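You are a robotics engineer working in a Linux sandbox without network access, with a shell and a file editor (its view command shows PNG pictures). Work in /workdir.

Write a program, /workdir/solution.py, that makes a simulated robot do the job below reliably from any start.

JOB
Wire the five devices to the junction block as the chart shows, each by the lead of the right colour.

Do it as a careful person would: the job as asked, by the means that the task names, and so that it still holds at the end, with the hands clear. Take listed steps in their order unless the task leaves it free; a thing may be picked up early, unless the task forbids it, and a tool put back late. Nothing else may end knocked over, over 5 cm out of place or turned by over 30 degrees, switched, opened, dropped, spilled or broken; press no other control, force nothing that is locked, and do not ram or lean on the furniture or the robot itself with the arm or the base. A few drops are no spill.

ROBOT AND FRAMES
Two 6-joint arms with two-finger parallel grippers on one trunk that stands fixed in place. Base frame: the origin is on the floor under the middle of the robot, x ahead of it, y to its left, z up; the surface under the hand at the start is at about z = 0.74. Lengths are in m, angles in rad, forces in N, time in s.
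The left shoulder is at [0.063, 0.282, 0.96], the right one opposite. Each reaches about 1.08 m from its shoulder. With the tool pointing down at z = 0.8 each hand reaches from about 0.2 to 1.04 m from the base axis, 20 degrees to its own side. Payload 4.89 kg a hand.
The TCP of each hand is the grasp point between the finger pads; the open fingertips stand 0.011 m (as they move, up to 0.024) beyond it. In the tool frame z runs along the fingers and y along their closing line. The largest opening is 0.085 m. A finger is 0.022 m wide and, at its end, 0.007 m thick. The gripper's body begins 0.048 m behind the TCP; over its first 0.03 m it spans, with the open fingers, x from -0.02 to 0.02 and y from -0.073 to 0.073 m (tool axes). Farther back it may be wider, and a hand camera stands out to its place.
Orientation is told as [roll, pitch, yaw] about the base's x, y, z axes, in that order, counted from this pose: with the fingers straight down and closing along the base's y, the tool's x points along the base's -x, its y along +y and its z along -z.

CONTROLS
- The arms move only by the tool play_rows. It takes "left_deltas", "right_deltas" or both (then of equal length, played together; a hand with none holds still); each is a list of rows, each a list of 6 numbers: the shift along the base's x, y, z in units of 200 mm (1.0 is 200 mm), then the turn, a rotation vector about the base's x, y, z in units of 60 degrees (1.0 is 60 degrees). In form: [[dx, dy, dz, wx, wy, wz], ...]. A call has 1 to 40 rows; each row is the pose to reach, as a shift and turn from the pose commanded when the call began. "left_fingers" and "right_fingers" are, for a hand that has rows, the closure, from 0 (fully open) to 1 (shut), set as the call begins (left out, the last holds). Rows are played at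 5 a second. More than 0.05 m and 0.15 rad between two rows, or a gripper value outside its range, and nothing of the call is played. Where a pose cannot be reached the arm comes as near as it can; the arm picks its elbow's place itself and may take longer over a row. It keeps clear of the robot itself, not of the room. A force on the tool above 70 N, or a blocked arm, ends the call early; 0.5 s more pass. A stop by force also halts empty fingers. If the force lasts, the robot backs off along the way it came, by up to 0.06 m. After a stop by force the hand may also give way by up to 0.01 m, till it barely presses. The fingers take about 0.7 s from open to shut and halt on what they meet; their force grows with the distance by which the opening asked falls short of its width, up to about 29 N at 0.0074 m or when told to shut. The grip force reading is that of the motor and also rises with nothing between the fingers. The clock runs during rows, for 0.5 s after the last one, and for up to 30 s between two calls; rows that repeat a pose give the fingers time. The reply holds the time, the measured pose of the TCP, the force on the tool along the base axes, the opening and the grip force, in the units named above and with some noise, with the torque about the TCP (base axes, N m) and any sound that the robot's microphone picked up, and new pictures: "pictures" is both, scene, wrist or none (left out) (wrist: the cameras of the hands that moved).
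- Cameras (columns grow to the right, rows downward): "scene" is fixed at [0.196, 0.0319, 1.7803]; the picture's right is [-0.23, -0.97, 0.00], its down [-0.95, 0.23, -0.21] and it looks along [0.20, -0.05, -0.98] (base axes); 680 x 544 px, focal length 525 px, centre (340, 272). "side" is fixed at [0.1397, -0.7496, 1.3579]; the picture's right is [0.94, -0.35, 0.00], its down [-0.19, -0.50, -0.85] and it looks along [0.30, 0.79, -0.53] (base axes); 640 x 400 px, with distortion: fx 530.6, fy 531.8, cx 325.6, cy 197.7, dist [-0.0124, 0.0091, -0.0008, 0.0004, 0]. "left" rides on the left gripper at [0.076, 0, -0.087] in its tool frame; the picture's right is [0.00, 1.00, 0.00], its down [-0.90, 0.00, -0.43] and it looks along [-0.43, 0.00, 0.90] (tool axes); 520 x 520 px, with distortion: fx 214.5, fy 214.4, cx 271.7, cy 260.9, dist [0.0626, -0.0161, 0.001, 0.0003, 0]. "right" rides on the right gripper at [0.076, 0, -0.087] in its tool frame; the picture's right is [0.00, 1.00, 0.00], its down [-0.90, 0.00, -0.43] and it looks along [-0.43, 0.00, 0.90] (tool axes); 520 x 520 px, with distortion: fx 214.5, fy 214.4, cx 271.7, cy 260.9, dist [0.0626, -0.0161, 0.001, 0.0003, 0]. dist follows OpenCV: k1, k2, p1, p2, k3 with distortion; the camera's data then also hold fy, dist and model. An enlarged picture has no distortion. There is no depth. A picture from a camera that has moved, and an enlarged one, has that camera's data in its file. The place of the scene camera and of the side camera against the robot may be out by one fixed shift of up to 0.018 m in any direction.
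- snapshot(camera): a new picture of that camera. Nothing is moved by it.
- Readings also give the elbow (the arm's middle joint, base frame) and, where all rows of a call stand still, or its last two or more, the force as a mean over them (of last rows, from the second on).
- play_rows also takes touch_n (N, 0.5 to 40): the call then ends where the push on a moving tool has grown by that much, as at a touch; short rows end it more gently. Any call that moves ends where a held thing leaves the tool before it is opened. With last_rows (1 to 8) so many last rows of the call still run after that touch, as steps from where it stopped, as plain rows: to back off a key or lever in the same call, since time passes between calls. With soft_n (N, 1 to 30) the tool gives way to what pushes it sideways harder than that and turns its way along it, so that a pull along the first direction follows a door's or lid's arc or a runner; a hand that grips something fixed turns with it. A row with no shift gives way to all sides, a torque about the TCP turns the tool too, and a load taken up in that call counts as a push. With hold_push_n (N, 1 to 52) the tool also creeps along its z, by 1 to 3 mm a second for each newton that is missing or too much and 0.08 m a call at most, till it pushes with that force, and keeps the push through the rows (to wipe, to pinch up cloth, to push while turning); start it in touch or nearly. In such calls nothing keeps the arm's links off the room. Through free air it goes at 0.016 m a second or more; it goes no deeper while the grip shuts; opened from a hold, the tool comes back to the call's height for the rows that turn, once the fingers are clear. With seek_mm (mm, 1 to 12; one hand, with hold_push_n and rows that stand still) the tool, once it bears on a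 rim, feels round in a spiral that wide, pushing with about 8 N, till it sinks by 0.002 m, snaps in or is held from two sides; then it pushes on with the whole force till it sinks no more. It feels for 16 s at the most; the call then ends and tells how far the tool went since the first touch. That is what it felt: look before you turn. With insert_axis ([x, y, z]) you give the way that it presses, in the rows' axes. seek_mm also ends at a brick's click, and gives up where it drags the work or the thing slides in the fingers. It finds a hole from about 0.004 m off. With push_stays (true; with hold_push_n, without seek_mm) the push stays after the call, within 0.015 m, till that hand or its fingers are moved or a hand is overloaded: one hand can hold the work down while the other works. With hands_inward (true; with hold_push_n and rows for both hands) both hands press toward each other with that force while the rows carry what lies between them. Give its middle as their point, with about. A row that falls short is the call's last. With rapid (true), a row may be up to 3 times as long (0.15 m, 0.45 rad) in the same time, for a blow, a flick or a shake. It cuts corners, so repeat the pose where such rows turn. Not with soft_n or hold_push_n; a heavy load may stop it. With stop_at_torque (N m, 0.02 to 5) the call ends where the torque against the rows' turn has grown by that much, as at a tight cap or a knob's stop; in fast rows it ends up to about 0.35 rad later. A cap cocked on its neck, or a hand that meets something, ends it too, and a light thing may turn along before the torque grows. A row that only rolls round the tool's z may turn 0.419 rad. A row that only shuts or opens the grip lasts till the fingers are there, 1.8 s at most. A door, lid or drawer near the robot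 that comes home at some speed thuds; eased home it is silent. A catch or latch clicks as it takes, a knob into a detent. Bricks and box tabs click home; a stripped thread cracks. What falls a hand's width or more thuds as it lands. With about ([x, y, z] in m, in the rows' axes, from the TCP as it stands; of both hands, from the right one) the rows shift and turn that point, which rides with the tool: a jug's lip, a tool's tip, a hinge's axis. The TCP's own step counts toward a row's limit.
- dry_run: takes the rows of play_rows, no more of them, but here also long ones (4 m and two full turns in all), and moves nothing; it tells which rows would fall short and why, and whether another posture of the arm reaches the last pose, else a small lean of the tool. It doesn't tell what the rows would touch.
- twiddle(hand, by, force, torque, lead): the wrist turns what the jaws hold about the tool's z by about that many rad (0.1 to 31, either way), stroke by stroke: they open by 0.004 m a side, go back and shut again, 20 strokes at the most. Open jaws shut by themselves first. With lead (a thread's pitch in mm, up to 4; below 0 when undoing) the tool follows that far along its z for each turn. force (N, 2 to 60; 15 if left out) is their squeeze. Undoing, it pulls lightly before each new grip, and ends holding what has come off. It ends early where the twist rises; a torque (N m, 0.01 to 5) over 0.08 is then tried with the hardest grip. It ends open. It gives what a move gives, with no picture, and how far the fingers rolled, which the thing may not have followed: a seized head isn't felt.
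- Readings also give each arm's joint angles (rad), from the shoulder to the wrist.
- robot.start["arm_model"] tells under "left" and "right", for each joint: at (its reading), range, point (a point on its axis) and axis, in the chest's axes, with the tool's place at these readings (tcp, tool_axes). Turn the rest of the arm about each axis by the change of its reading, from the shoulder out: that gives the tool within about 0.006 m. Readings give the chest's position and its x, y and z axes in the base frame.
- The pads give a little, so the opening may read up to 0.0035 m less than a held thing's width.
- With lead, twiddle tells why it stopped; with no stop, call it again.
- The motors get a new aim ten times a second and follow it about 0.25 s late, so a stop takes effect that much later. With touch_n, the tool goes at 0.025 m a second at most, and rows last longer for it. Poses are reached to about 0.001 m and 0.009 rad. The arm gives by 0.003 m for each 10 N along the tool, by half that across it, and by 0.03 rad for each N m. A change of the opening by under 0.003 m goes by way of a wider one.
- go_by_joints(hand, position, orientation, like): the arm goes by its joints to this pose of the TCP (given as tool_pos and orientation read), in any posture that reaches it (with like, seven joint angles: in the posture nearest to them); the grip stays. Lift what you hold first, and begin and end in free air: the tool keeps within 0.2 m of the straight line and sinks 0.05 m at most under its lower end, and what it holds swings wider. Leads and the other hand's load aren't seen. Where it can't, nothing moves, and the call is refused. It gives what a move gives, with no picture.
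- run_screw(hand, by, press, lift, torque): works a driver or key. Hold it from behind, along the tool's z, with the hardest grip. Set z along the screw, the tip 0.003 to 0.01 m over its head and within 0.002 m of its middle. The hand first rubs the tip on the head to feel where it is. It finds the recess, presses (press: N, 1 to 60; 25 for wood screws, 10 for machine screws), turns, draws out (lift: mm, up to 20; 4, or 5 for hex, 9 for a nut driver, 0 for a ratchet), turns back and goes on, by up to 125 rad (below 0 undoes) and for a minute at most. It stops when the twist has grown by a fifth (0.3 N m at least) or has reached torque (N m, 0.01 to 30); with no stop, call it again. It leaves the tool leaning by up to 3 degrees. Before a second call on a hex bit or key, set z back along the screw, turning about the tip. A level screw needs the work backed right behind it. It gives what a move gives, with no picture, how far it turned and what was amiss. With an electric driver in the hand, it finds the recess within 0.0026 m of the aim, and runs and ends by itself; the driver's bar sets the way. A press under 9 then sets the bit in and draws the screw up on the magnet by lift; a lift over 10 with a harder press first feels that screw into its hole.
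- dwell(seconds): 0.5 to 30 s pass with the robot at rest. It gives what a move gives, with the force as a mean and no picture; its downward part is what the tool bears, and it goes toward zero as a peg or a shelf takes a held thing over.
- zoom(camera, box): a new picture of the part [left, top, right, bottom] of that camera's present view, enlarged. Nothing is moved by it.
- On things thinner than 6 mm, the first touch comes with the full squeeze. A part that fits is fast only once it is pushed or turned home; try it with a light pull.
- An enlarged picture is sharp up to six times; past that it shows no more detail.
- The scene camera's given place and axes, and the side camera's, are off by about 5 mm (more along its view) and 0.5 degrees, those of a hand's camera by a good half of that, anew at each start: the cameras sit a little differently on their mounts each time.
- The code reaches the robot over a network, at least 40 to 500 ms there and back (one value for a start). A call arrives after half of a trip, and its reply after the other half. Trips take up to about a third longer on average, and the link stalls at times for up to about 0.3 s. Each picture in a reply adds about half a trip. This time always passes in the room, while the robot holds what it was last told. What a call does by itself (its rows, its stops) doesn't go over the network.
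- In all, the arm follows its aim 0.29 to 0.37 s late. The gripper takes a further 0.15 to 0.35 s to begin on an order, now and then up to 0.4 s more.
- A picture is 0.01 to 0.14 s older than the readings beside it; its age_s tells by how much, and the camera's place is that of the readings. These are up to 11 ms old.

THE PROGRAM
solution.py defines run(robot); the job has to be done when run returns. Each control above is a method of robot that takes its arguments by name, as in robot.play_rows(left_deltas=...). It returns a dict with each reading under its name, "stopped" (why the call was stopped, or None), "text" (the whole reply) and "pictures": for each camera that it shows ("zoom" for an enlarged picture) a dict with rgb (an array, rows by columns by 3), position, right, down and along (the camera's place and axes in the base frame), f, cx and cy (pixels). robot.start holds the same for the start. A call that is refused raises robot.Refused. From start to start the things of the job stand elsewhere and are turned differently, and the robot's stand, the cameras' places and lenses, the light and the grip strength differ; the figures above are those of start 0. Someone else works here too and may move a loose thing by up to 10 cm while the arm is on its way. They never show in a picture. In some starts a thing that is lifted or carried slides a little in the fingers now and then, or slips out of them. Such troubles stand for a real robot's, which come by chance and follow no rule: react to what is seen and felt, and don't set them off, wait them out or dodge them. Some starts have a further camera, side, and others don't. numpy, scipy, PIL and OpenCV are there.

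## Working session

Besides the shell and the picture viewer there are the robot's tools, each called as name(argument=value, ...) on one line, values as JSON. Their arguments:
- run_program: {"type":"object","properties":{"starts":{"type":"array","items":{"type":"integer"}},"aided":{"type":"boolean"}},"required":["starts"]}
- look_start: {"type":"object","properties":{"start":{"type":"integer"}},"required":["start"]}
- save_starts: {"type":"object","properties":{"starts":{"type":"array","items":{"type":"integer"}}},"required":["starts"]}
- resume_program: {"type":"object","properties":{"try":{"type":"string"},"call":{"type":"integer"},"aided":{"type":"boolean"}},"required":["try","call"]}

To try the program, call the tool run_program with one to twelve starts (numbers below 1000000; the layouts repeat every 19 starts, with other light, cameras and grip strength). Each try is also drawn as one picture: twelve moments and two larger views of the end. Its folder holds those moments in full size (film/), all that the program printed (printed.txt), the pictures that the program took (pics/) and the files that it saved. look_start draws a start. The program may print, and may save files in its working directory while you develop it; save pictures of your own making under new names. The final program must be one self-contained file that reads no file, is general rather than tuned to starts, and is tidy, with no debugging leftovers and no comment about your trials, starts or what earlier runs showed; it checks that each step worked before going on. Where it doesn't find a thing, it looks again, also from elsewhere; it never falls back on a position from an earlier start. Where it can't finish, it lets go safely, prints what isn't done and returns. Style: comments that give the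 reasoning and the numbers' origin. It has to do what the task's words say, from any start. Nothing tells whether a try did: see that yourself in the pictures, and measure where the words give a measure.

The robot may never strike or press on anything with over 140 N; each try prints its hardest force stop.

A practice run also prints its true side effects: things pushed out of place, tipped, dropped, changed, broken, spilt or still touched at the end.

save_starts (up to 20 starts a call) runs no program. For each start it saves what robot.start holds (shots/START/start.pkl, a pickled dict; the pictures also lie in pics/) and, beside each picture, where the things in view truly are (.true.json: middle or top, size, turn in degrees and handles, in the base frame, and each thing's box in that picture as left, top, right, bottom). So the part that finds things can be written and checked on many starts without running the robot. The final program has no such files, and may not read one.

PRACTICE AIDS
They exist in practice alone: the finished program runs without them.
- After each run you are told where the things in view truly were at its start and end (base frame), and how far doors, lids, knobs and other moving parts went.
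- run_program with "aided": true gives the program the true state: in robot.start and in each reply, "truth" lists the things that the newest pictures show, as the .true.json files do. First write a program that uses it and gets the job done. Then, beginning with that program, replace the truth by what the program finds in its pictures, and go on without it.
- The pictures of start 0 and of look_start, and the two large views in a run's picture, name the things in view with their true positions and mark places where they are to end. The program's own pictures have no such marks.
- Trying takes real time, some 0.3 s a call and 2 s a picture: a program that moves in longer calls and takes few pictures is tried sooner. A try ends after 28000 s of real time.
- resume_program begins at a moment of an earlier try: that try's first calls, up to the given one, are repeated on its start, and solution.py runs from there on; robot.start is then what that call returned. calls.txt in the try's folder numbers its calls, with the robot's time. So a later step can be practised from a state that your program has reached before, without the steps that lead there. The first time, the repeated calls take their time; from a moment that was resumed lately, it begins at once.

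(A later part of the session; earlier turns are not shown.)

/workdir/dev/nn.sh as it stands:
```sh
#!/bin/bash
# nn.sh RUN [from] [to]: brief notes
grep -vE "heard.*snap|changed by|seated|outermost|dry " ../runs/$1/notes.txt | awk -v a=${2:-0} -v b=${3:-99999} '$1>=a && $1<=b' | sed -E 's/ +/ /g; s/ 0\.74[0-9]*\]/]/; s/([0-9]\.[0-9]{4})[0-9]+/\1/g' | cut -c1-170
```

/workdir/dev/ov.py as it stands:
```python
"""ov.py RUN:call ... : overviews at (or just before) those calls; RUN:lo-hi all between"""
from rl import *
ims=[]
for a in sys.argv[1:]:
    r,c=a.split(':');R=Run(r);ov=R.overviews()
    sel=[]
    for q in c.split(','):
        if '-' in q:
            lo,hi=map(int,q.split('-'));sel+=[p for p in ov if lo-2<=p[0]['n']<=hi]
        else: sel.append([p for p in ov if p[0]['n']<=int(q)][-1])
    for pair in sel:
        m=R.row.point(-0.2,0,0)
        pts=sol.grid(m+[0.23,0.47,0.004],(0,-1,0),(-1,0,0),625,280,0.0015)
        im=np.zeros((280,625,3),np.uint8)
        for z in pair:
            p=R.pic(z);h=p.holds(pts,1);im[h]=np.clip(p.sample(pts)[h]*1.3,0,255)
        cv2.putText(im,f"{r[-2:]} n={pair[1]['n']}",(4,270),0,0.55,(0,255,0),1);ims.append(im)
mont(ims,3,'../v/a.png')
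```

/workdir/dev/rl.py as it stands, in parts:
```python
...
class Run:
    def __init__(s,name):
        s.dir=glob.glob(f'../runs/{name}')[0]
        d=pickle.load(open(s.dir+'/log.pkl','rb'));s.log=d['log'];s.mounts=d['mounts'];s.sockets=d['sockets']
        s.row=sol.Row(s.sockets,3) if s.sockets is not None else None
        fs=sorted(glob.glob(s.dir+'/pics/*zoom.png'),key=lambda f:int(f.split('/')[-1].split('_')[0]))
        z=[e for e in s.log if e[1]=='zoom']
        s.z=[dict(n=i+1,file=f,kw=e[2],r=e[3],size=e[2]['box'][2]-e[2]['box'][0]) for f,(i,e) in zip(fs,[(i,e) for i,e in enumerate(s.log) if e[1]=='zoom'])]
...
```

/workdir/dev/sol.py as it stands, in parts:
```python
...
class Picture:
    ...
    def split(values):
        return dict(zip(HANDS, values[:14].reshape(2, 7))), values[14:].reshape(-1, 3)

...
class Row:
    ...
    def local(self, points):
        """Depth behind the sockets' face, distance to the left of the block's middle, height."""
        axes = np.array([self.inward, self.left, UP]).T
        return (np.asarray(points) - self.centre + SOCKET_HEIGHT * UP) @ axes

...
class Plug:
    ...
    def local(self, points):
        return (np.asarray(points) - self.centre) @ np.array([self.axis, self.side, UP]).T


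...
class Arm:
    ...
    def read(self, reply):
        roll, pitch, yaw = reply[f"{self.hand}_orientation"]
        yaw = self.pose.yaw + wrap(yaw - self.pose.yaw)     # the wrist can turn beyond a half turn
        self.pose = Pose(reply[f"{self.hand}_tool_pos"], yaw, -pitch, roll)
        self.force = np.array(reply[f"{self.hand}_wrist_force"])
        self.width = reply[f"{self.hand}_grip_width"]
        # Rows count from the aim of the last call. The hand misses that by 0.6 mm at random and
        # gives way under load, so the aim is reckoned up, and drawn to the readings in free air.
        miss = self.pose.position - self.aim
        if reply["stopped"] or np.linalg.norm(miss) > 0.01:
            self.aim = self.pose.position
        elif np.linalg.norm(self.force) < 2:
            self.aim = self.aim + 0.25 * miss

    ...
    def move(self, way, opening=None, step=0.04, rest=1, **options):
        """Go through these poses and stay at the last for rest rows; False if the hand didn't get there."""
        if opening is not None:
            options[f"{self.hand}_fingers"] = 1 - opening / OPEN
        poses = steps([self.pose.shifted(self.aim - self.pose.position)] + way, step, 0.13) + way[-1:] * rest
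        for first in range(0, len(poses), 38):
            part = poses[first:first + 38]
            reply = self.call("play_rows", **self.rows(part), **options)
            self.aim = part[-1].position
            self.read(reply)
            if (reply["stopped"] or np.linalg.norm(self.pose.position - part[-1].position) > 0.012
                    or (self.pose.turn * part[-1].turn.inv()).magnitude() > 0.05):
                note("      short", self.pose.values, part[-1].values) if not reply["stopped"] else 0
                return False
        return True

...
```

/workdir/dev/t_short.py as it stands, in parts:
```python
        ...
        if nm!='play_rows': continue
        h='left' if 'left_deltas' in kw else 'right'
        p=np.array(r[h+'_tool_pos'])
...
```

```bash
cd /workdir/dev && python3 ov.py 017_start59:30,50,66,85,105,120,136,150,164,193,216,271,305,363,419,440,475,507,522,711,731,872,906,952 ; ./nn.sh 017_start59 25 525 | grep -E "ROUND|shift|pop|gone|pinch|no cable|lay|lost|left the" | cut -c1-130
```

```text
 30 ROUND 0 red 1 clock 74.1
 50 ROUND 1 red 1 clock 132.9
 54 shift [8.0, 3.142, 0.12, 0.005, 0.0, 0.088, 0.5] 0.24 [0.2403 0.0799 0.7669 1.17 ] -> [0.294 0.0706 0.7729 1.67 ] top 0.816
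 66 ROUND 2 red 2 clock 182.4
 85 ROUND 3 white 1 clock 234.5
 105 ROUND 4 white 1 clock 292.1
 106 shift [17.0, 0.0, 0.12, 0.005, 0.0, 0.043, 0.0] 0.26 [ 0.4831 -0.1073 0.7669 1.0104] -> [ 0.4079 -0.0977 0.7729 1.0104] top 0
 120 ROUND 5 white 2 clock 338.9
 121 shift [20.0, -0.6, 0.12, 0.005, 0.0, 0.05, 0.0] 0.33 [ 0.434 -0.1047 0.7669 0.5351] -> [ 0.3571 -0.0674 0.7729 1.1351] top 0.
 136 ROUND 6 white 3 clock 382.2
 137 shift [29.0, 0.0, 0.12, 0.005, 0.0, 0.05, 0.0] 0.35 [ 0.3888 -0.1192 0.7669 0.6584] -> [ 0.3122 -0.0828 0.7729 0.6584] top 0.
 150 ROUND 7 white 4 clock 426.5
 151 shift [20.0, 0.0, 0.12, 0.005, 0.0, 0.051, 0.0] 0.28 [ 0.4426 -0.1116 0.7669 0.8634] -> [ 0.3633 -0.0808 0.7729 0.8634] top 0
 164 ROUND 8 white 5 clock 472.5
 165 shift [23.0, 0.0, 0.12, 0.005, 0.0, 0.05, 0.0] 0.29 [ 0.4 -0.0605 0.7669 0.1034] -> [ 0.3245 -0.0986 0.7729 0.1034] top 0.875
 179 ROUND 9 white 6 clock 511.4
 180 shift [29.0, 0.0, 0.12, 0.005, 0.026, 0.049, 0.0] 0.37 [ 0.3847 -0.1049 0.7669 0.7384] -> [ 0.294 -0.1427 0.7729 0.7384] top 
 193 ROUND 10 white 7 clock 556.4
 200 shift [14.0, 0.6, 0.12, 0.005, 0.0, 0.039, 0.0] 0.27 [ 0.4469 -0.0604 0.7669 0.0484] -> [ 0.377 -0.0672 0.7729 -0.5516] top 0
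 216 ROUND 11 yellow 1 clock 611.1
 237 ROUND 12 yellow 1 clock 669.8
 238 shift [8.0, 0.6, 0.12, 0.005, 0.019, 0.069, 0.0] 0.28 [ 0.5185 0.0351 0.7669 -0.3616] -> [ 0.3706 0.064 0.7729 -0.9616] top 0
 252 ROUND 13 yellow 2 clock 716.2
 271 ROUND 14 green 1 clock 765.5
 272 shift [5.0, 0.0, 0.12, 0.06, 0.002, 0.043, 0.0] 0.23 [ 0.3636 0.1501 0.7669 -1.113 ] -> [ 0.4195 0.2001 0.7729 -1.113 ] top 0
 285 ROUND 15 green 2 clock 810.0
 305 ROUND 16 green 1 clock 862.8
 313 heard 314 pop
 317 pushed 0.0141 [-0.6 1.1 0.4] [-0.0006 -0.0001 0.0004] {'pop', 'snap'}
 363 ROUND 17 red 1 clock 998.3
 372 heard 373 pop
 374 lay down [0.4402 0.1902]
 419 ROUND 18 red 2 clock 1129.3
 440 ROUND 19 green 1 clock 1181.8
 442 shift [8.0, 0.6, 0.12, 0.005, 0.0, 0.044, 0.0] 0.23 [ 0.4787 -0.1243 0.7669 -0.0616] -> [ 0.4009 -0.1336 0.7729 -0.6616] top 
 456 ROUND 20 green 2 clock 1229.3
 475 ROUND 21 blue 1 clock 1276.2
 476 shift [5.0, 3.142, 0.12, 0.005, 0.0, 0.033, -0.5] 0.16 [ 0.3618 -0.2562 0.7669 -1.2365] -> [ 0.3881 -0.2913 0.7729 -1.7365] t
 488 ROUND 22 blue 2 clock 1317.4
 507 ROUND 23 blue 1 clock 1366.3
 508 shift [5.0, 3.142, 0.12, 0.005, 0.0, 0.265, -1.25] 0.63 [ 0.244 -0.0691 0.7669 -0.3584] -> [ 0.3271 -0.1019 0.7729 -1.6084] t
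 522 ROUND 24 blue 2 clock 1421.2
 523 shift [5.0, 3.142, 0.12, 0.005, 0.0, 0.237, -1.25] 0.6 [ 0.24 -0.0566 0.7669 -0.5384] -> [ 0.2895 -0.092 0.7729 -1.7884] top 
```

View /workdir/v/a.png

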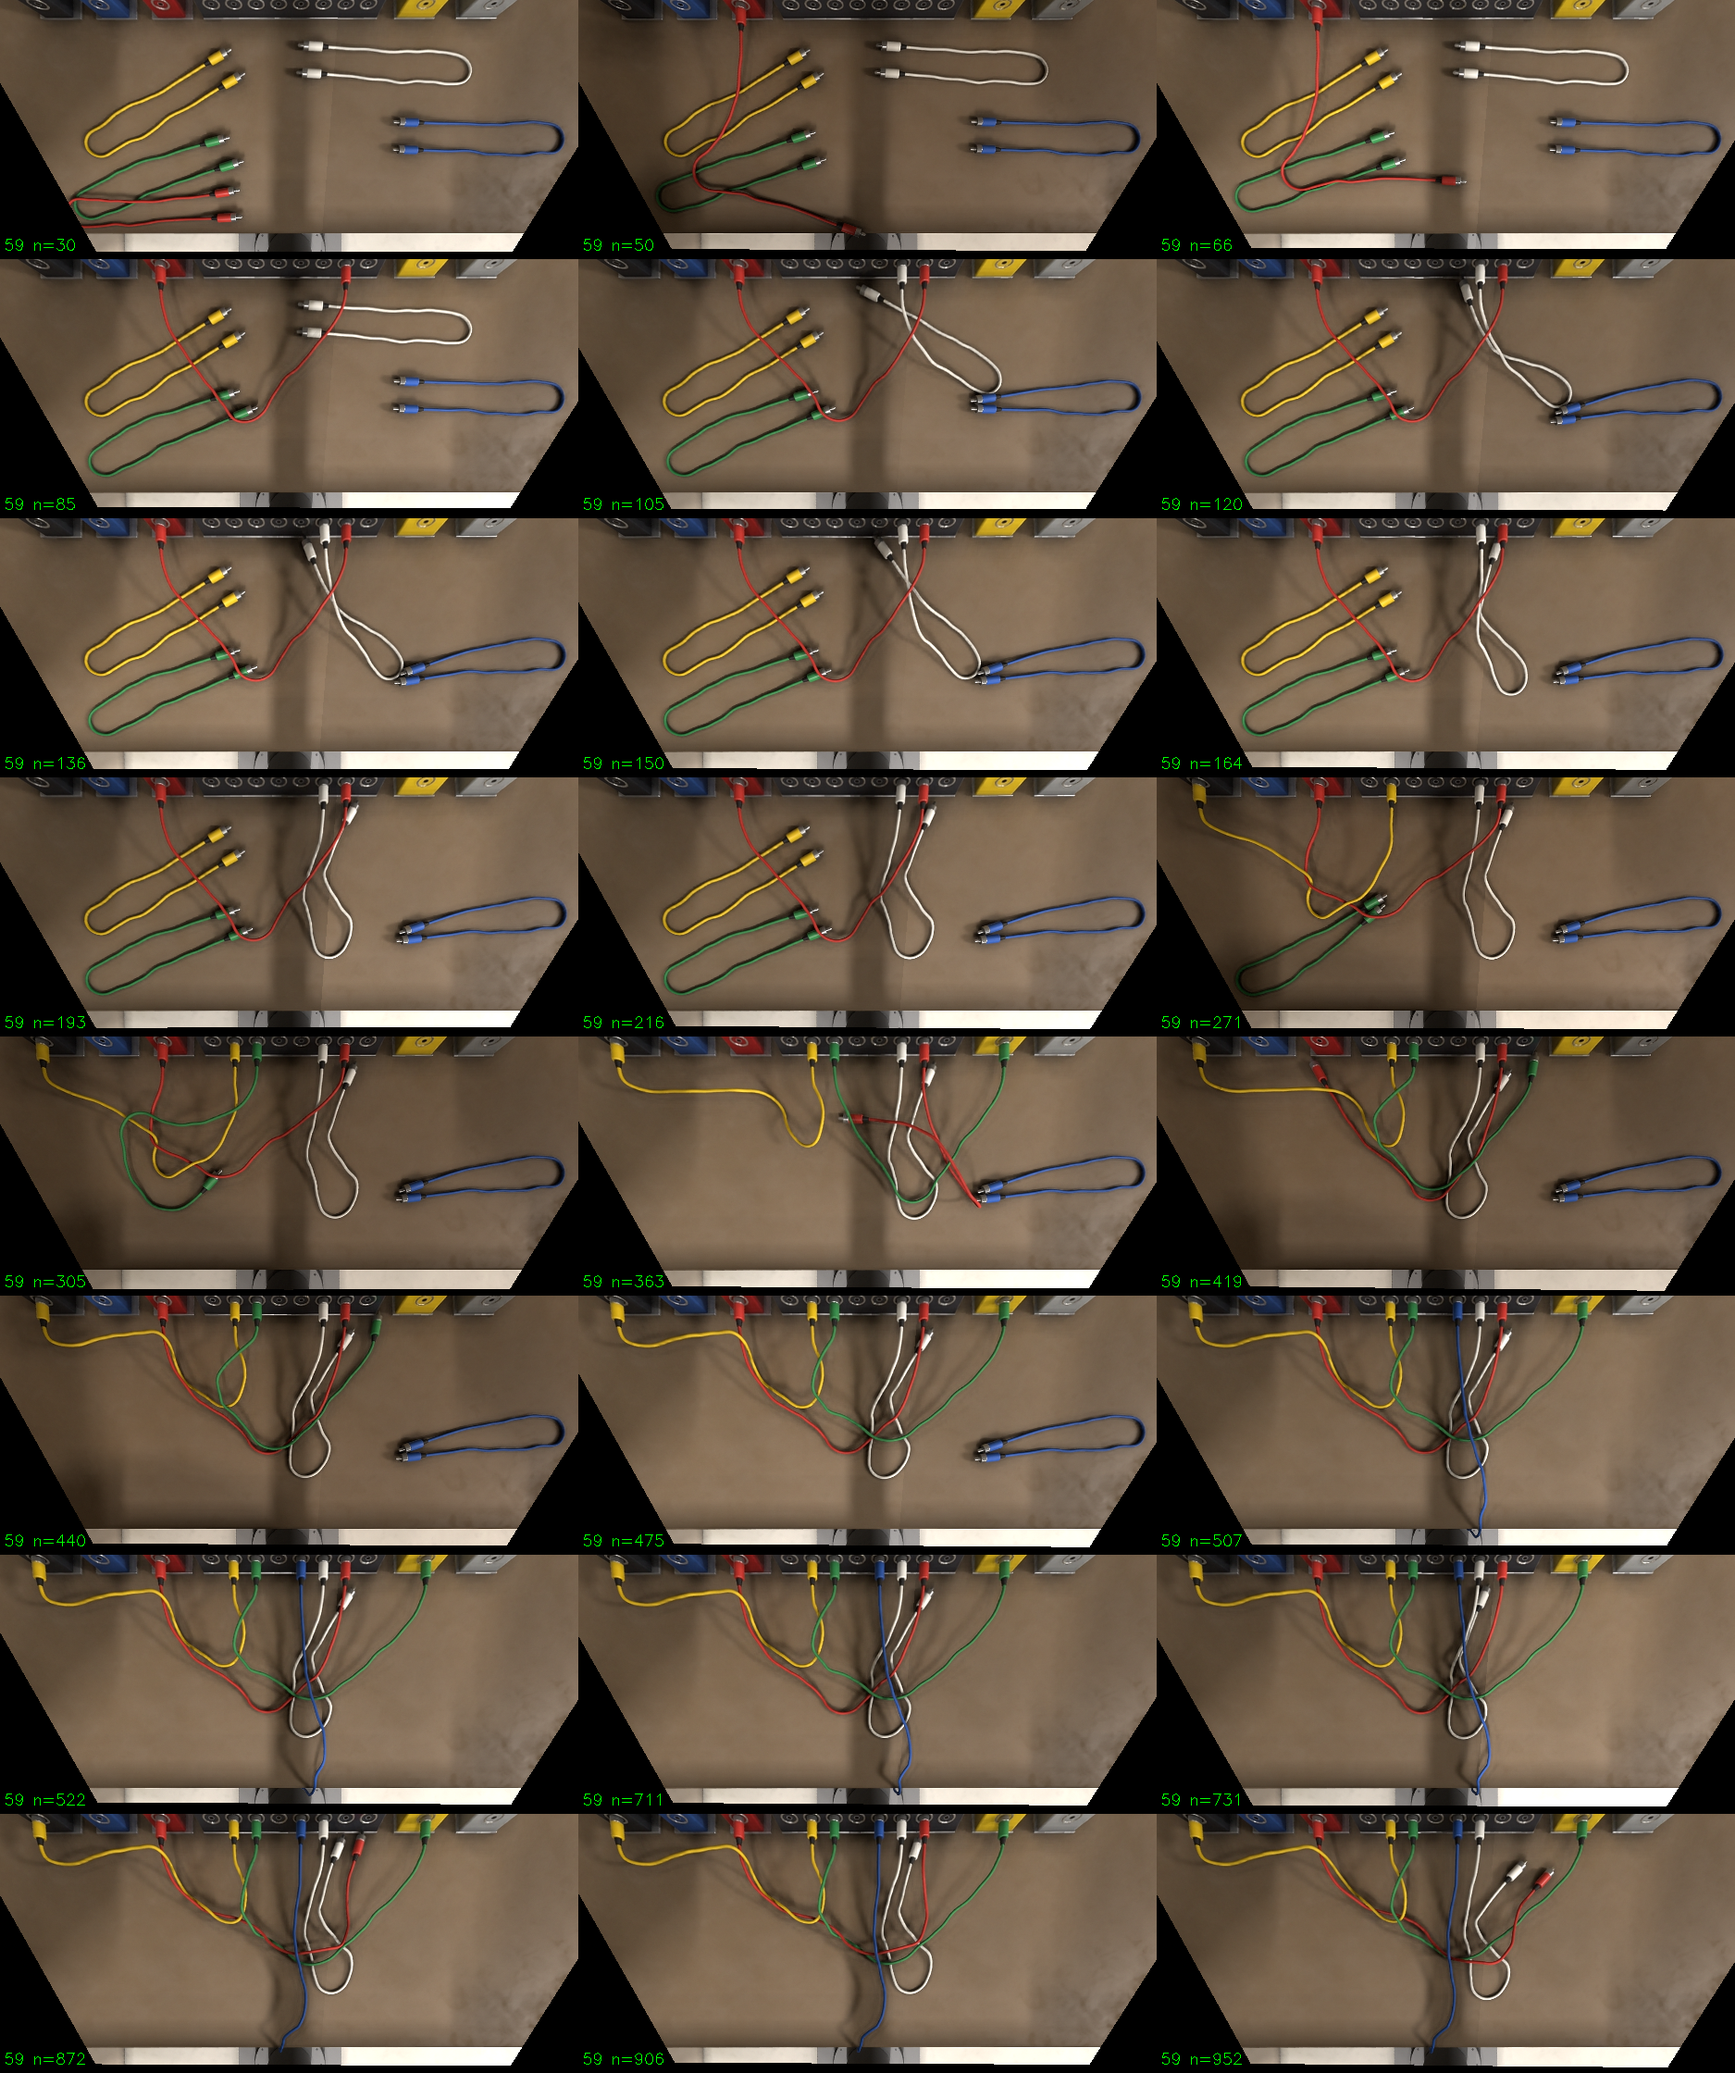

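```bash
cd /workdir/dev && python3 -c "import mujoco" 2>&1 | tail -1; cat > t_shifts.py <<'EOF'
from rl import *
import re
def plugs_at(R,n,colour,after):
    seq=R.log[n:] if after else R.log[:n][::-1]
    got=[]
    for k,nm,kw,r in seq:
        if nm=='zoom' and kw['box'][2]-kw['box'][0]==280:
            got.append([tuple(t['centre']) for t in r.get('truth',[]) if t['name']==colour+' plug'])
            if len(got)==2: break
    out=[]
    for p in sum(got,[]):
        if all(np.linalg.norm(np.subtract(p,q))>0.008 for q in out): out.append(p)
    return np.array(out).reshape(-1,3)
for d in sorted(sum((glob.glob('../runs/'+a+'_*') for a in sys.argv[1:]),[])):
    R=Run(d.split('/')[-1]);lines=open(d+'/notes.txt').read().split('\n')
    for j,l in enumerate(lines):
        if 'ROUND' in l: colour=l.split()[3]
        if ' shift ' in l:
            n=int(l.split()[0]);end=next((int(x.split()[0]) for x in lines[j:] if 'ROUND' in x),len(R.log))
            vs=[np.array(x.split(),float) for x in re.findall(r'\[([-0-9. e]+)\]',l)][-2:]
            i=int(float(re.search(r'shift .([0-9.]+)',l).group(1)))
            mv=[(k,kw,r) for k,nm,kw,r in R.log[n:end] if nm=='play_rows' and kw.get('touch_n')][1:]
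            if not mv: continue
            h='left' if 'left_deltas' in mv[-1][1] else 'right';r=mv[-1][2]
            P0=plugs_at(R,n,colour,0);P1=plugs_at(R,mv[-1][0],colour,1)
            A=P0[P0[:,2]>0.77];P0=P0[P0[:,2]<0.77];P1=P1[P1[:,2]<0.77]
            if not len(A) or not len(P0) or not len(P1) or P0[0,2]<0.73: continue
            st='' if not r['stopped'] else ('STOP' if 'changed' in r['stopped'] else 'LOST')+' %.3f'%np.linalg.norm(np.array(r[h+'_tool_pos'])-vs[1][:3])
            print(d[-2:],n,colour[0],i,'anchor',A[0,:2].round(2),'plug',P0[0,:2].round(2),'hand moved',(vs[1]-vs[0])[[0,1,3]].round(2),'plug moved',(P1[0]-P0[0])[:2].round(2),st)
EOF
python3 t_shifts.py 015 017
```

```text
42 61 w 5 anchor [ 0.55 -0.06] plug [ 0.54 -0.12] hand moved [-0.08 -0.    0.  ] plug moved [-0.   -0.03] 
43 77 w 17 anchor [ 0.55 -0.06] plug [ 0.55 -0.14] hand moved [-0.09 -0.04  0.  ] plug moved [-0.01 -0.08] 
43 129 g 5 anchor [0.55 0.04] plug [0.54 0.06] hand moved [-0.2  -0.04  0.  ] plug moved [-0.15  0.01] 
43 185 y 5 anchor [0.55 0.07] plug [ 0.43 -0.03] hand moved [-0.05  0.03  0.  ] plug moved [-0.05  0.  ] 
45 59 y 11 anchor [0.64 0.07] plug [0.65 0.16] hand moved [-0.09  0.01  0.  ] plug moved [-0.01  0.03] 
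45 72 y 8 anchor [0.64 0.07] plug [0.64 0.18] hand moved [-0.08  0.    0.  ] plug moved [-0.    0.02] 
45 105 y 8 anchor [0.64 0.07] plug [0.64 0.2 ] hand moved [-0.08  0.01  0.  ] plug moved [-0.06  0.02] 
45 197 g 5 anchor [0.64 0.04] plug [0.39 0.1 ] hand moved [ 0.08 -0.02  0.85] plug moved [ 0.07 -0.03] 
47 238 r 5 anchor [0.6  0.08] plug [ 0.39 -0.16] hand moved [0.07 0.02 0.  ] plug moved [0.08 0.02] 
48 139 g 5 anchor [0.64 0.14] plug [0.48 0.01] hand moved [0.01 0.06 0.  ] plug moved [0.02 0.02] 
49 58 y 17 anchor [0.55 0.07] plug [0.54 0.01] hand moved [-0.09 -0.02  0.  ] plug moved [-0.03 -0.02] 
51 58 w 5 anchor [ 0.6  -0.16] plug [ 0.59 -0.2 ] hand moved [-0.08 -0.02  0.  ] plug moved [-0.02 -0.07] 
51 115 y 5 anchor [ 0.6  -0.03] plug [ 0.56 -0.1 ] hand moved [-0.07 -0.    0.6 ] plug moved [-0.07 -0.01] 
51 219 b 14 anchor [ 0.6  -0.13] plug [ 0.42 -0.14] hand moved [0.01 0.07 0.  ] plug moved [-0.01  0.08] 
52 72 w 5 anchor [ 0.55 -0.31] plug [ 0.4  -0.06] hand moved [ 0.01 -0.06  0.  ] plug moved [ 0.02 -0.06] 
52 216 g 8 anchor [0.55 0.04] plug [ 0.41 -0.07] hand moved [0.   0.07 0.  ] plug moved [-0.    0.04] 
53 267 r 8 anchor [0.55 0.18] plug [0.3  0.31] hand moved [0.06 0.   0.  ] plug moved [0.11 0.02] 
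53 292 r 5 anchor [0.55 0.18] plug [0.48 0.32] hand moved [-0.06  0.    0.  ] plug moved [-0.05  0.03] 
53 344 b 5 anchor [0.55 0.27] plug [ 0.36 -0.17] hand moved [ 0.05 -0.01  0.  ] plug moved [ 0.05 -0.  ] 
54 75 y 5 anchor [0.6  0.36] plug [0.52 0.06] hand moved [-0.05 -0.09  0.6 ] plug moved [ 0.01 -0.02] 
54 132 w 5 anchor [ 0.6  -0.31] plug [ 0.46 -0.21] hand moved [-0.05 -0.06 -0.85] plug moved [-0.04 -0.06] 
54 149 w 11 anchor [ 0.6  -0.31] plug [ 0.43 -0.27] hand moved [-0.04 -0.05  0.  ] plug moved [-0.13  0.02] 
55 78 y 14 anchor [0.55 0.02] plug [0.55 0.19] hand moved [-0.09  0.1   0.6 ] plug moved [-0.09  0.16] 
55 189 b 5 anchor [0.55 0.22] plug [ 0.55 -0.01] hand moved [-0.09 -0.02  0.  ] plug moved [-0.07 -0.05] 
55 273 g 17 anchor [ 0.55 -0.01] plug [0.4  0.05] hand moved [ 0.   -0.06  0.  ] plug moved [-0.06 -0.1 ] 
57 187 g 5 anchor [ 0.6  -0.01] plug [0.33 0.03] hand moved [ 0.04  0.   -0.1 ] plug moved [ 0.06 -0.02] 
57 203 g 8 anchor [ 0.6  -0.01] plug [0.39 0.02] hand moved [ 0.05 -0.03  0.  ] plug moved [ 0.05 -0.04] 
57 306 g 17 anchor [ 0.6  -0.26] plug [0.58 0.19] hand moved [-0.14 -0.19  0.  ] plug moved [-0.03 -0.03] STOP 0.230
58 72 y 17 anchor [0.55 0.07] plug [0.55 0.07] hand moved [-0.12 -0.02  0.  ] plug moved [-0.    0.01] STOP 0.005
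58 92 y 11 anchor [0.55 0.07] plug [0.55 0.08] hand moved [-0.12 -0.03 -0.6 ] plug moved [-0.01 -0.03] STOP 0.008
58 109 y 11 anchor [0.55 0.07] plug [0.53 0.05] hand moved [-0.08 -0.01 -0.6 ] plug moved [0.01 0.01] 
58 125 y 14 anchor [0.55 0.07] plug [0.55 0.06] hand moved [-0.09 -0.02  0.  ] plug moved [-0.01  0.03] 
58 141 y 11 anchor [0.55 0.07] plug [0.53 0.08] hand moved [-0.09 -0.04  0.  ] plug moved [-0.02 -0.  ] 
58 155 y 17 anchor [0.55 0.07] plug [0.52 0.08] hand moved [-0.09 -0.04  0.  ] plug moved [0.   0.02] STOP 0.010
58 170 y 14 anchor [0.55 0.07] plug [0.52 0.1 ] hand moved [-0.07  0.04  0.  ] plug moved [-0.01  0.05] 
58 425 y 32 anchor [0.55 0.07] plug [0.52 0.06] hand moved [-0.09 -0.01 -0.6 ] plug moved [-0.01  0.03] 
59 54 r 8 anchor [0.55 0.18] plug [0.22 0.02] hand moved [ 0.05 -0.01  0.5 ] plug moved [ 0.08 -0.04] 
59 106 w 17 anchor [ 0.55 -0.06] plug [ 0.53 -0.01] hand moved [-0.08  0.01  0.  ] plug moved [ 0.   -0.03] 
59 121 w 20 anchor [ 0.55 -0.06] plug [ 0.54 -0.04] hand moved [-0.08  0.04  0.6 ] plug moved [0. 0.] STOP 0.071
59 137 w 29 anchor [ 0.54 -0.06] plug [ 0.54 -0.04] hand moved [-0.08  0.04  0.  ] plug moved [0.   0.01] STOP 0.126
59 151 w 20 anchor [ 0.54 -0.06] plug [ 0.54 -0.03] hand moved [-0.08  0.03  0.  ] plug moved [-0.   -0.05] 
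59 165 w 23 anchor [ 0.54 -0.06] plug [ 0.54 -0.09] hand moved [-0.08 -0.04  0.  ] plug moved [0. 0.] STOP 0.083
59 180 w 29 anchor [ 0.54 -0.06] plug [ 0.54 -0.09] hand moved [-0.09 -0.04  0.  ] plug moved [-0.01 -0.02] 
59 200 w 14 anchor [ 0.54 -0.06] plug [ 0.53 -0.11] hand moved [-0.07 -0.01 -0.6 ] plug moved [-0.  0.] STOP 0.080
59 238 y 8 anchor [0.54 0.36] plug [ 0.55 -0.02] hand moved [-0.15  0.03 -0.6 ] plug moved [-0.14  0.01] 
59 442 g 8 anchor [0.55 0.04] plug [ 0.54 -0.15] hand moved [-0.08 -0.01 -0.6 ] plug moved [-0.09 -0.05] 
59 715 w 11 anchor [ 0.55 -0.06] plug [ 0.52 -0.1 ] hand moved [-0.12 -0.07 -0.6 ] plug moved [0.   0.03] STOP 0.148
59 732 w 14 anchor [ 0.54 -0.06] plug [ 0.52 -0.07] hand moved [-0.06  0.08 -0.6 ] plug moved [0.01 0.04] STOP 0.098
59 764 w 26 anchor [ 0.54 -0.06] plug [ 0.52 -0.03] hand moved [-0.07  0.07  0.  ] plug moved [-0.   -0.06] STOP 0.107
59 779 w 17 anchor [ 0.54 -0.06] plug [ 0.52 -0.09] hand moved [-0.13 -0.08  0.  ] plug moved [-0.01 -0.02] STOP 0.115
59 793 w 17 anchor [ 0.54 -0.06] plug [ 0.52 -0.11] hand moved [-0.12 -0.08 -0.6 ] plug moved [0.   0.03] STOP 0.110
59 808 w 23 anchor [ 0.54 -0.06] plug [ 0.52 -0.08] hand moved [-0.12 -0.09  0.  ] plug moved [ 0.01 -0.01] STOP 0.282
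59 873 r 8 anchor [0.55 0.18] plug [ 0.54 -0.12] hand moved [-0.08  0.01  0.  ] plug moved [-0.08 -0.01] 
59 907 w 11 anchor [ 0.55 -0.06] plug [ 0.53 -0.09] hand moved [-0.13 -0.1   0.  ] plug moved [0. 0.] STOP 0.180
59 924 w 14 anchor [ 0.54 -0.06] plug [ 0.53 -0.09] hand moved [-0.13 -0.1   0.  ] plug moved [-0.01 -0.03] STOP 0.108
59 938 w 17 anchor [ 0.54 -0.06] plug [ 0.52 -0.11] hand moved [-0.12 -0.08  0.  ] plug moved [-0.03 -0.01] STOP 0.095
59 953 w 11 anchor [ 0.54 -0.06] plug [ 0.5  -0.12] hand moved [-0.1  -0.07 -0.6 ] plug moved [-0.04 -0.02] STOP 0.212
60 173 g 8 anchor [0.55 0.04] plug [0.36 0.02] hand moved [0.05 0.02 0.  ] plug moved [ 0.03 -0.02] 
60 189 g 5 anchor [0.55 0.04] plug [ 0.4 -0. ] hand moved [0.02 0.06 0.  ] plug moved [-0.01  0.02] 
61 88 b 8 anchor [ 0.55 -0.03] plug [0.21 0.06] hand moved [ 0.05 -0.02 -0.75] plug moved [0.03 0.04] 
61 104 b 5 anchor [ 0.55 -0.03] plug [0.24 0.11] hand moved [ 0.07 -0.07 -0.5 ] plug moved [ 0.1  -0.04] 
61 427 r 23 anchor [0.54 0.18] plug [0.51 0.24] hand moved [-0.1   0.01  0.6 ] plug moved [ 0.03 -0.05] STOP 0.098
63 91 w 8 anchor [ 0.64 -0.06] plug [ 0.66 -0.17] hand moved [-0.1  0.   0. ] plug moved [-0.1  -0.03] 
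63 185 g 5 anchor [ 0.64 -0.21] plug [0.54 0.16] hand moved [-0.05 -0.03  0.  ] plug moved [-0.05 -0.03] 
65 197 r 5 anchor [ 0.55 -0.09] plug [ 0.39 -0.04] hand moved [-0.    0.08 -0.6 ] plug moved [-0.07  0.02] STOP 0.205
65 264 g 5 anchor [ 0.54 -0.21] plug [0.53 0.03] hand moved [-0.07 -0.01  0.  ] plug moved [-0.06 -0.  ] 
68 52 y 14 anchor [0.55 0.07] plug [0.51 0.03] hand moved [-0.06 -0.02  0.  ] plug moved [0.01 0.  ] 
68 67 y 11 anchor [0.55 0.07] plug [0.52 0.03] hand moved [-0.06 -0.02 -0.6 ] plug moved [0.02 0.03] STOP 0.063
68 82 y 8 anchor [0.54 0.07] plug [0.54 0.06] hand moved [-0.08 -0.05 -0.6 ] plug moved [0.   0.01] STOP 0.091
68 99 y 20 anchor [0.54 0.07] plug [0.54 0.07] hand moved [-0.08 -0.06  0.  ] plug moved [-0.05  0.05] 
68 221 w 17 anchor [ 0.55 -0.06] plug [ 0.53 -0.21] hand moved [-0.1  -0.02  0.  ] plug moved [-0.11 -0.05] 
68 307 r 5 anchor [0.55 0.18] plug [ 0.52 -0.17] hand moved [-0.11 -0.02  0.  ] plug moved [-0.14 -0.03] 
69 51 g 14 anchor [0.6  0.04] plug [0.33 0.04] hand moved [0.05 0.01 0.85] plug moved [0.06 0.01] 
69 64 g 38 anchor [0.6  0.04] plug [0.39 0.05] hand moved [ 0.02 -0.   -0.35] plug moved [-0.04  0.02] 
69 79 g 38 anchor [0.6  0.04] plug [0.35 0.07] hand moved [-0.04  0.02  0.75] plug moved [0.02 0.  ] 
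69 94 g 29 anchor [0.6  0.04] plug [0.36 0.07] hand moved [-0.04  0.01  0.75] plug moved [ 0.07 -0.04] 
69 147 y 8 anchor [0.6  0.07] plug [0.59 0.1 ] hand moved [-0.08  0.06  0.  ] plug moved [-0.01  0.11] 
69 203 r 5 anchor [0.6  0.18] plug [ 0.36 -0.04] hand moved [0.07 0.08 0.  ] plug moved [0.07 0.08] 
70 187 w 5 anchor [ 0.6  -0.16] plug [ 0.59 -0.2 ] hand moved [-0.09 -0.04  0.6 ] plug moved [-0.   -0.06] 
70 202 w 5 anchor [ 0.6  -0.16] plug [ 0.59 -0.26] hand moved [-0.08  0.    0.  ] plug moved [-0.06 -0.09] 
70 295 y 20 anchor [ 0.6  -0.03] plug [ 0.58 -0.11] hand moved [-0.12 -0.02  0.  ] plug moved [0. 0.] STOP 0.113
70 310 y 23 anchor [ 0.59 -0.03] plug [ 0.58 -0.11] hand moved [-0.12 -0.02  0.  ] plug moved [-0.03  0.  ] 
70 378 g 5 anchor [ 0.6  -0.31] plug [0.53 0.04] hand moved [-0.06 -0.02  0.  ] plug moved [-0.06 -0.01] 
70 512 r 5 anchor [0.59 0.08] plug [0.48 0.1 ] hand moved [-0.04  0.07 -0.6 ] plug moved [0.03 0.04] 
70 548 r 8 anchor [0.59 0.08] plug [ 0.52 -0.08] hand moved [-0.03  0.07  0.6 ] plug moved [-0.03  0.06] 
72 227 g 5 anchor [0.55 0.04] plug [ 0.5  -0.05] hand moved [-0.09 -0.    0.6 ] plug moved [-0.01 -0.01] STOP 0.076
72 253 g 5 anchor [0.55 0.04] plug [ 0.49 -0.06] hand moved [-0.09  0.01  0.  ] plug moved [-0.02  0.01] STOP 0.065
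72 271 g 17 anchor [0.55 0.04] plug [ 0.47 -0.05] hand moved [-0.07  0.   -0.6 ] plug moved [-0.09 -0.06] STOP 0.064
72 342 g 41 anchor [0.55 0.04] plug [ 0.54 -0.17] hand moved [-0.08 -0.    0.  ] plug moved [-0.02  0.09] 
72 357 g 35 anchor [0.55 0.04] plug [ 0.52 -0.08] hand moved [-0.07 -0.03  0.  ] plug moved [-0.06  0.01] 
75 93 b 5 anchor [0.55 0.22] plug [0.54 0.09] hand moved [-0.08  0.05  0.6 ] plug moved [-0.07  0.04] 
```

```bash
cd /workdir/dev && cat > t_stops.py <<'EOF'
from rl import *
import re
for d in sorted(sum((glob.glob('../runs/'+a+'_*') for a in sys.argv[1:]),[])):
    R=Run(d.split('/')[-1]);prev=None
    for j,(k,nm,kw,r) in enumerate(R.log):
        if nm!='play_rows': continue
        h='left' if 'left_deltas' in kw else 'right'
        if kw.get('touch_n')==4 and r['stopped'] and r[h+'_grip_width']<0.007:
            rows=np.array(kw[h+'_deltas']);m=int(re.search(r'row (\d+)',r['stopped']).group(1))
            st=(rows[m-1]-(rows[m-2] if m>1 else 0))
            p=np.array(r[h+'_tool_pos'])
            print(d[-2:],k,h[0],'row',m,'/',len(rows),'depth %.3f z %.3f'%(R.row.local(p)[0],p[2]-R.row.table-0.025),'step',(st[:3]*200).round(0),'%.2f'%(st[5]*1.047),'F',r[h+'_wrist_force'],'T',r[h+'_torque'],r[h+'_grip_width'],'' if 'changed' in r['stopped'] else 'LOST')
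EOF
python3 t_stops.py 017
```

```text
57 315 r row 4 / 38 depth -0.084 z 0.005 step [-2. -4. -0.] -0.00 F [2.0, 0.3, 2.7] T [0.03, 0.02, -0.01] 0.0039 
58 82 l row 13 / 13 depth -0.193 z 0.012 step [0. 0. 0.] 0.00 F [0.6, -0.2, -1.1] T [-0.01, 0.0, -0.01] 0.0036 
58 102 l row 6 / 7 depth -0.177 z 0.015 step [-0.  0. -5.] 0.00 F [0.1, -0.3, 0.9] T [-0.01, 0.02, 0.05] 0.0037 
58 163 l row 7 / 8 depth -0.212 z 0.016 step [-1.  1. -4.] 0.00 F [-0.6, 0.2, 0.0] T [0.06, -0.01, 0.0] 0.0025 
58 301 l row 3 / 38 depth -0.205 z 0.004 step [-1.  5.  0.] 0.00 F [0.8, 0.2, 0.0] T [0.0, -0.06, 0.01] 0.006 LOST
59 130 r row 14 / 38 depth -0.144 z 0.043 step [-1.  3.  4.] 0.03 F [2.6, 0.5, -0.7] T [-0.04, 0.01, -0.04] 0.0028 
59 144 r row 29 / 38 depth -0.168 z 0.102 step [0. 3. 4.] 0.00 F [1.6, -1.0, -1.4] T [0.0, 0.01, -0.02] 0.0026 
59 172 r row 4 / 38 depth -0.162 z 0.005 step [0. 0. 4.] 0.00 F [4.2, -0.6, 0.4] T [0.02, -0.03, -0.02] 0.0027 
59 209 r row 4 / 38 depth -0.106 z 0.006 step [0. 0. 4.] 0.00 F [3.1, -0.6, 0.5] T [-0.05, -0.01, -0.02] 0.0031 
59 724 r row 4 / 38 depth -0.104 z 0.006 step [0. 0. 4.] 0.00 F [4.5, -0.8, 0.9] T [-0.05, -0.02, -0.01] 0.0034 
59 739 r row 3 / 38 depth -0.127 z 0.003 step [0. 0. 4.] 0.00 F [2.1, -0.5, 0.3] T [0.0, -0.05, -0.04] 0.0037 
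59 771 r row 28 / 38 depth -0.172 z 0.091 step [0. 4. 3.] 0.00 F [-0.5, -1.5, -1.0] T [-0.02, 0.01, 0.02] 0.0034 
59 786 l row 17 / 38 depth -0.168 z 0.040 step [-3. -3.  2.] 0.00 F [1.9, 0.1, 0.0] T [0.03, -0.04, 0.05] 0.0031 
59 800 l row 12 / 38 depth -0.180 z 0.005 step [-5.  0.  0.] 0.00 F [0.9, -0.7, 0.3] T [-0.02, -0.04, 0.01] 0.0029 
59 815 l row 23 / 38 depth -0.203 z 0.061 step [-2. -3.  3.] 0.00 F [1.3, 0.7, -0.6] T [-0.02, 0.0, -0.03] 0.0027 
59 916 r row 4 / 38 depth -0.104 z 0.005 step [0. 0. 4.] 0.00 F [2.6, -0.9, 0.1] T [0.0, 0.0, 0.0] 0.0027 
59 931 r row 22 / 38 depth -0.167 z 0.042 step [-3. -3.  2.] 0.00 F [0.5, 0.9, 0.0] T [-0.03, -0.04, -0.01] 0.0025 
59 945 r row 13 / 38 depth -0.186 z 0.005 step [0. 0. 4.] 0.00 F [1.2, -0.3, 0.2] T [-0.01, -0.05, 0.04] 0.0032 
61 161 l row 29 / 38 depth -0.263 z 0.095 step [ 2. -3.  4.] 0.03 F [0.0, -0.6, -1.4] T [0.01, 0.02, -0.01] 0.0027 
61 216 l row 29 / 38 depth -0.249 z 0.092 step [ 2. -3.  3.] 0.03 F [0.4, 0.2, 0.5] T [0.01, 0.03, 0.03] 0.003 
61 232 l row 23 / 38 depth -0.259 z 0.074 step [ 2. -3.  4.] 0.03 F [-0.7, 0.1, 0.6] T [-0.01, -0.01, -0.01] 0.0028 
61 247 l row 7 / 38 depth -0.225 z 0.162 step [ 2. -2.  4.] 0.03 F [-0.5, 0.0, -0.4] T [0.01, 0.03, -0.05] 0.0031 
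61 434 l row 4 / 38 depth -0.158 z 0.006 step [0. 0. 4.] 0.00 F [4.3, 1.6, 0.7] T [0.02, -0.02, 0.0] 0.0049 
63 225 r row 32 / 38 depth -0.226 z 0.029 step [-0.  5.  1.] 0.00 F [0.9, 0.4, 0.4] T [-0.01, -0.01, 0.01] 0.0037 
65 204 l row 4 / 38 depth -0.227 z 0.002 step [-4. -2.  0.] 0.00 F [2.0, 0.8, 1.1] T [0.02, -0.04, -0.03] 0.0029 
68 74 l row 4 / 33 depth -0.096 z 0.006 step [0. 0. 4.] 0.00 F [2.2, -0.5, 0.6] T [0.01, 0.01, -0.01] 0.0037 
68 91 l row 4 / 35 depth -0.081 z 0.004 step [0. 0. 4.] 0.00 F [3.8, -1.7, 0.2] T [0.03, 0.04, -0.06] 0.0035 
70 302 r row 4 / 38 depth -0.095 z 0.004 step [0. 0. 4.] 0.00 F [3.1, -0.2, 0.4] T [0.0, 0.04, 0.0] 0.0024 
70 438 l row 22 / 38 depth -0.280 z 0.071 step [ 1. -3.  4.] 0.03 F [2.0, -0.5, -1.6] T [-0.02, 0.02, -0.02] 0.0024 
72 234 r row 10 / 32 depth -0.116 z 0.023 step [-5. -0.  1.] 0.03 F [1.7, -1.3, -0.7] T [0.01, -0.01, 0.0] 0.0036 
72 260 r row 10 / 35 depth -0.136 z 0.004 step [-3.  4.  0.] 0.00 F [0.5, -1.6, -0.8] T [0.0, 0.01, 0.0] 0.0041 
72 278 r row 17 / 38 depth -0.168 z 0.051 step [-3. -2.  4.] -0.03 F [1.6, -1.9, -1.7] T [-0.01, -0.02, 0.0] 0.004 
```

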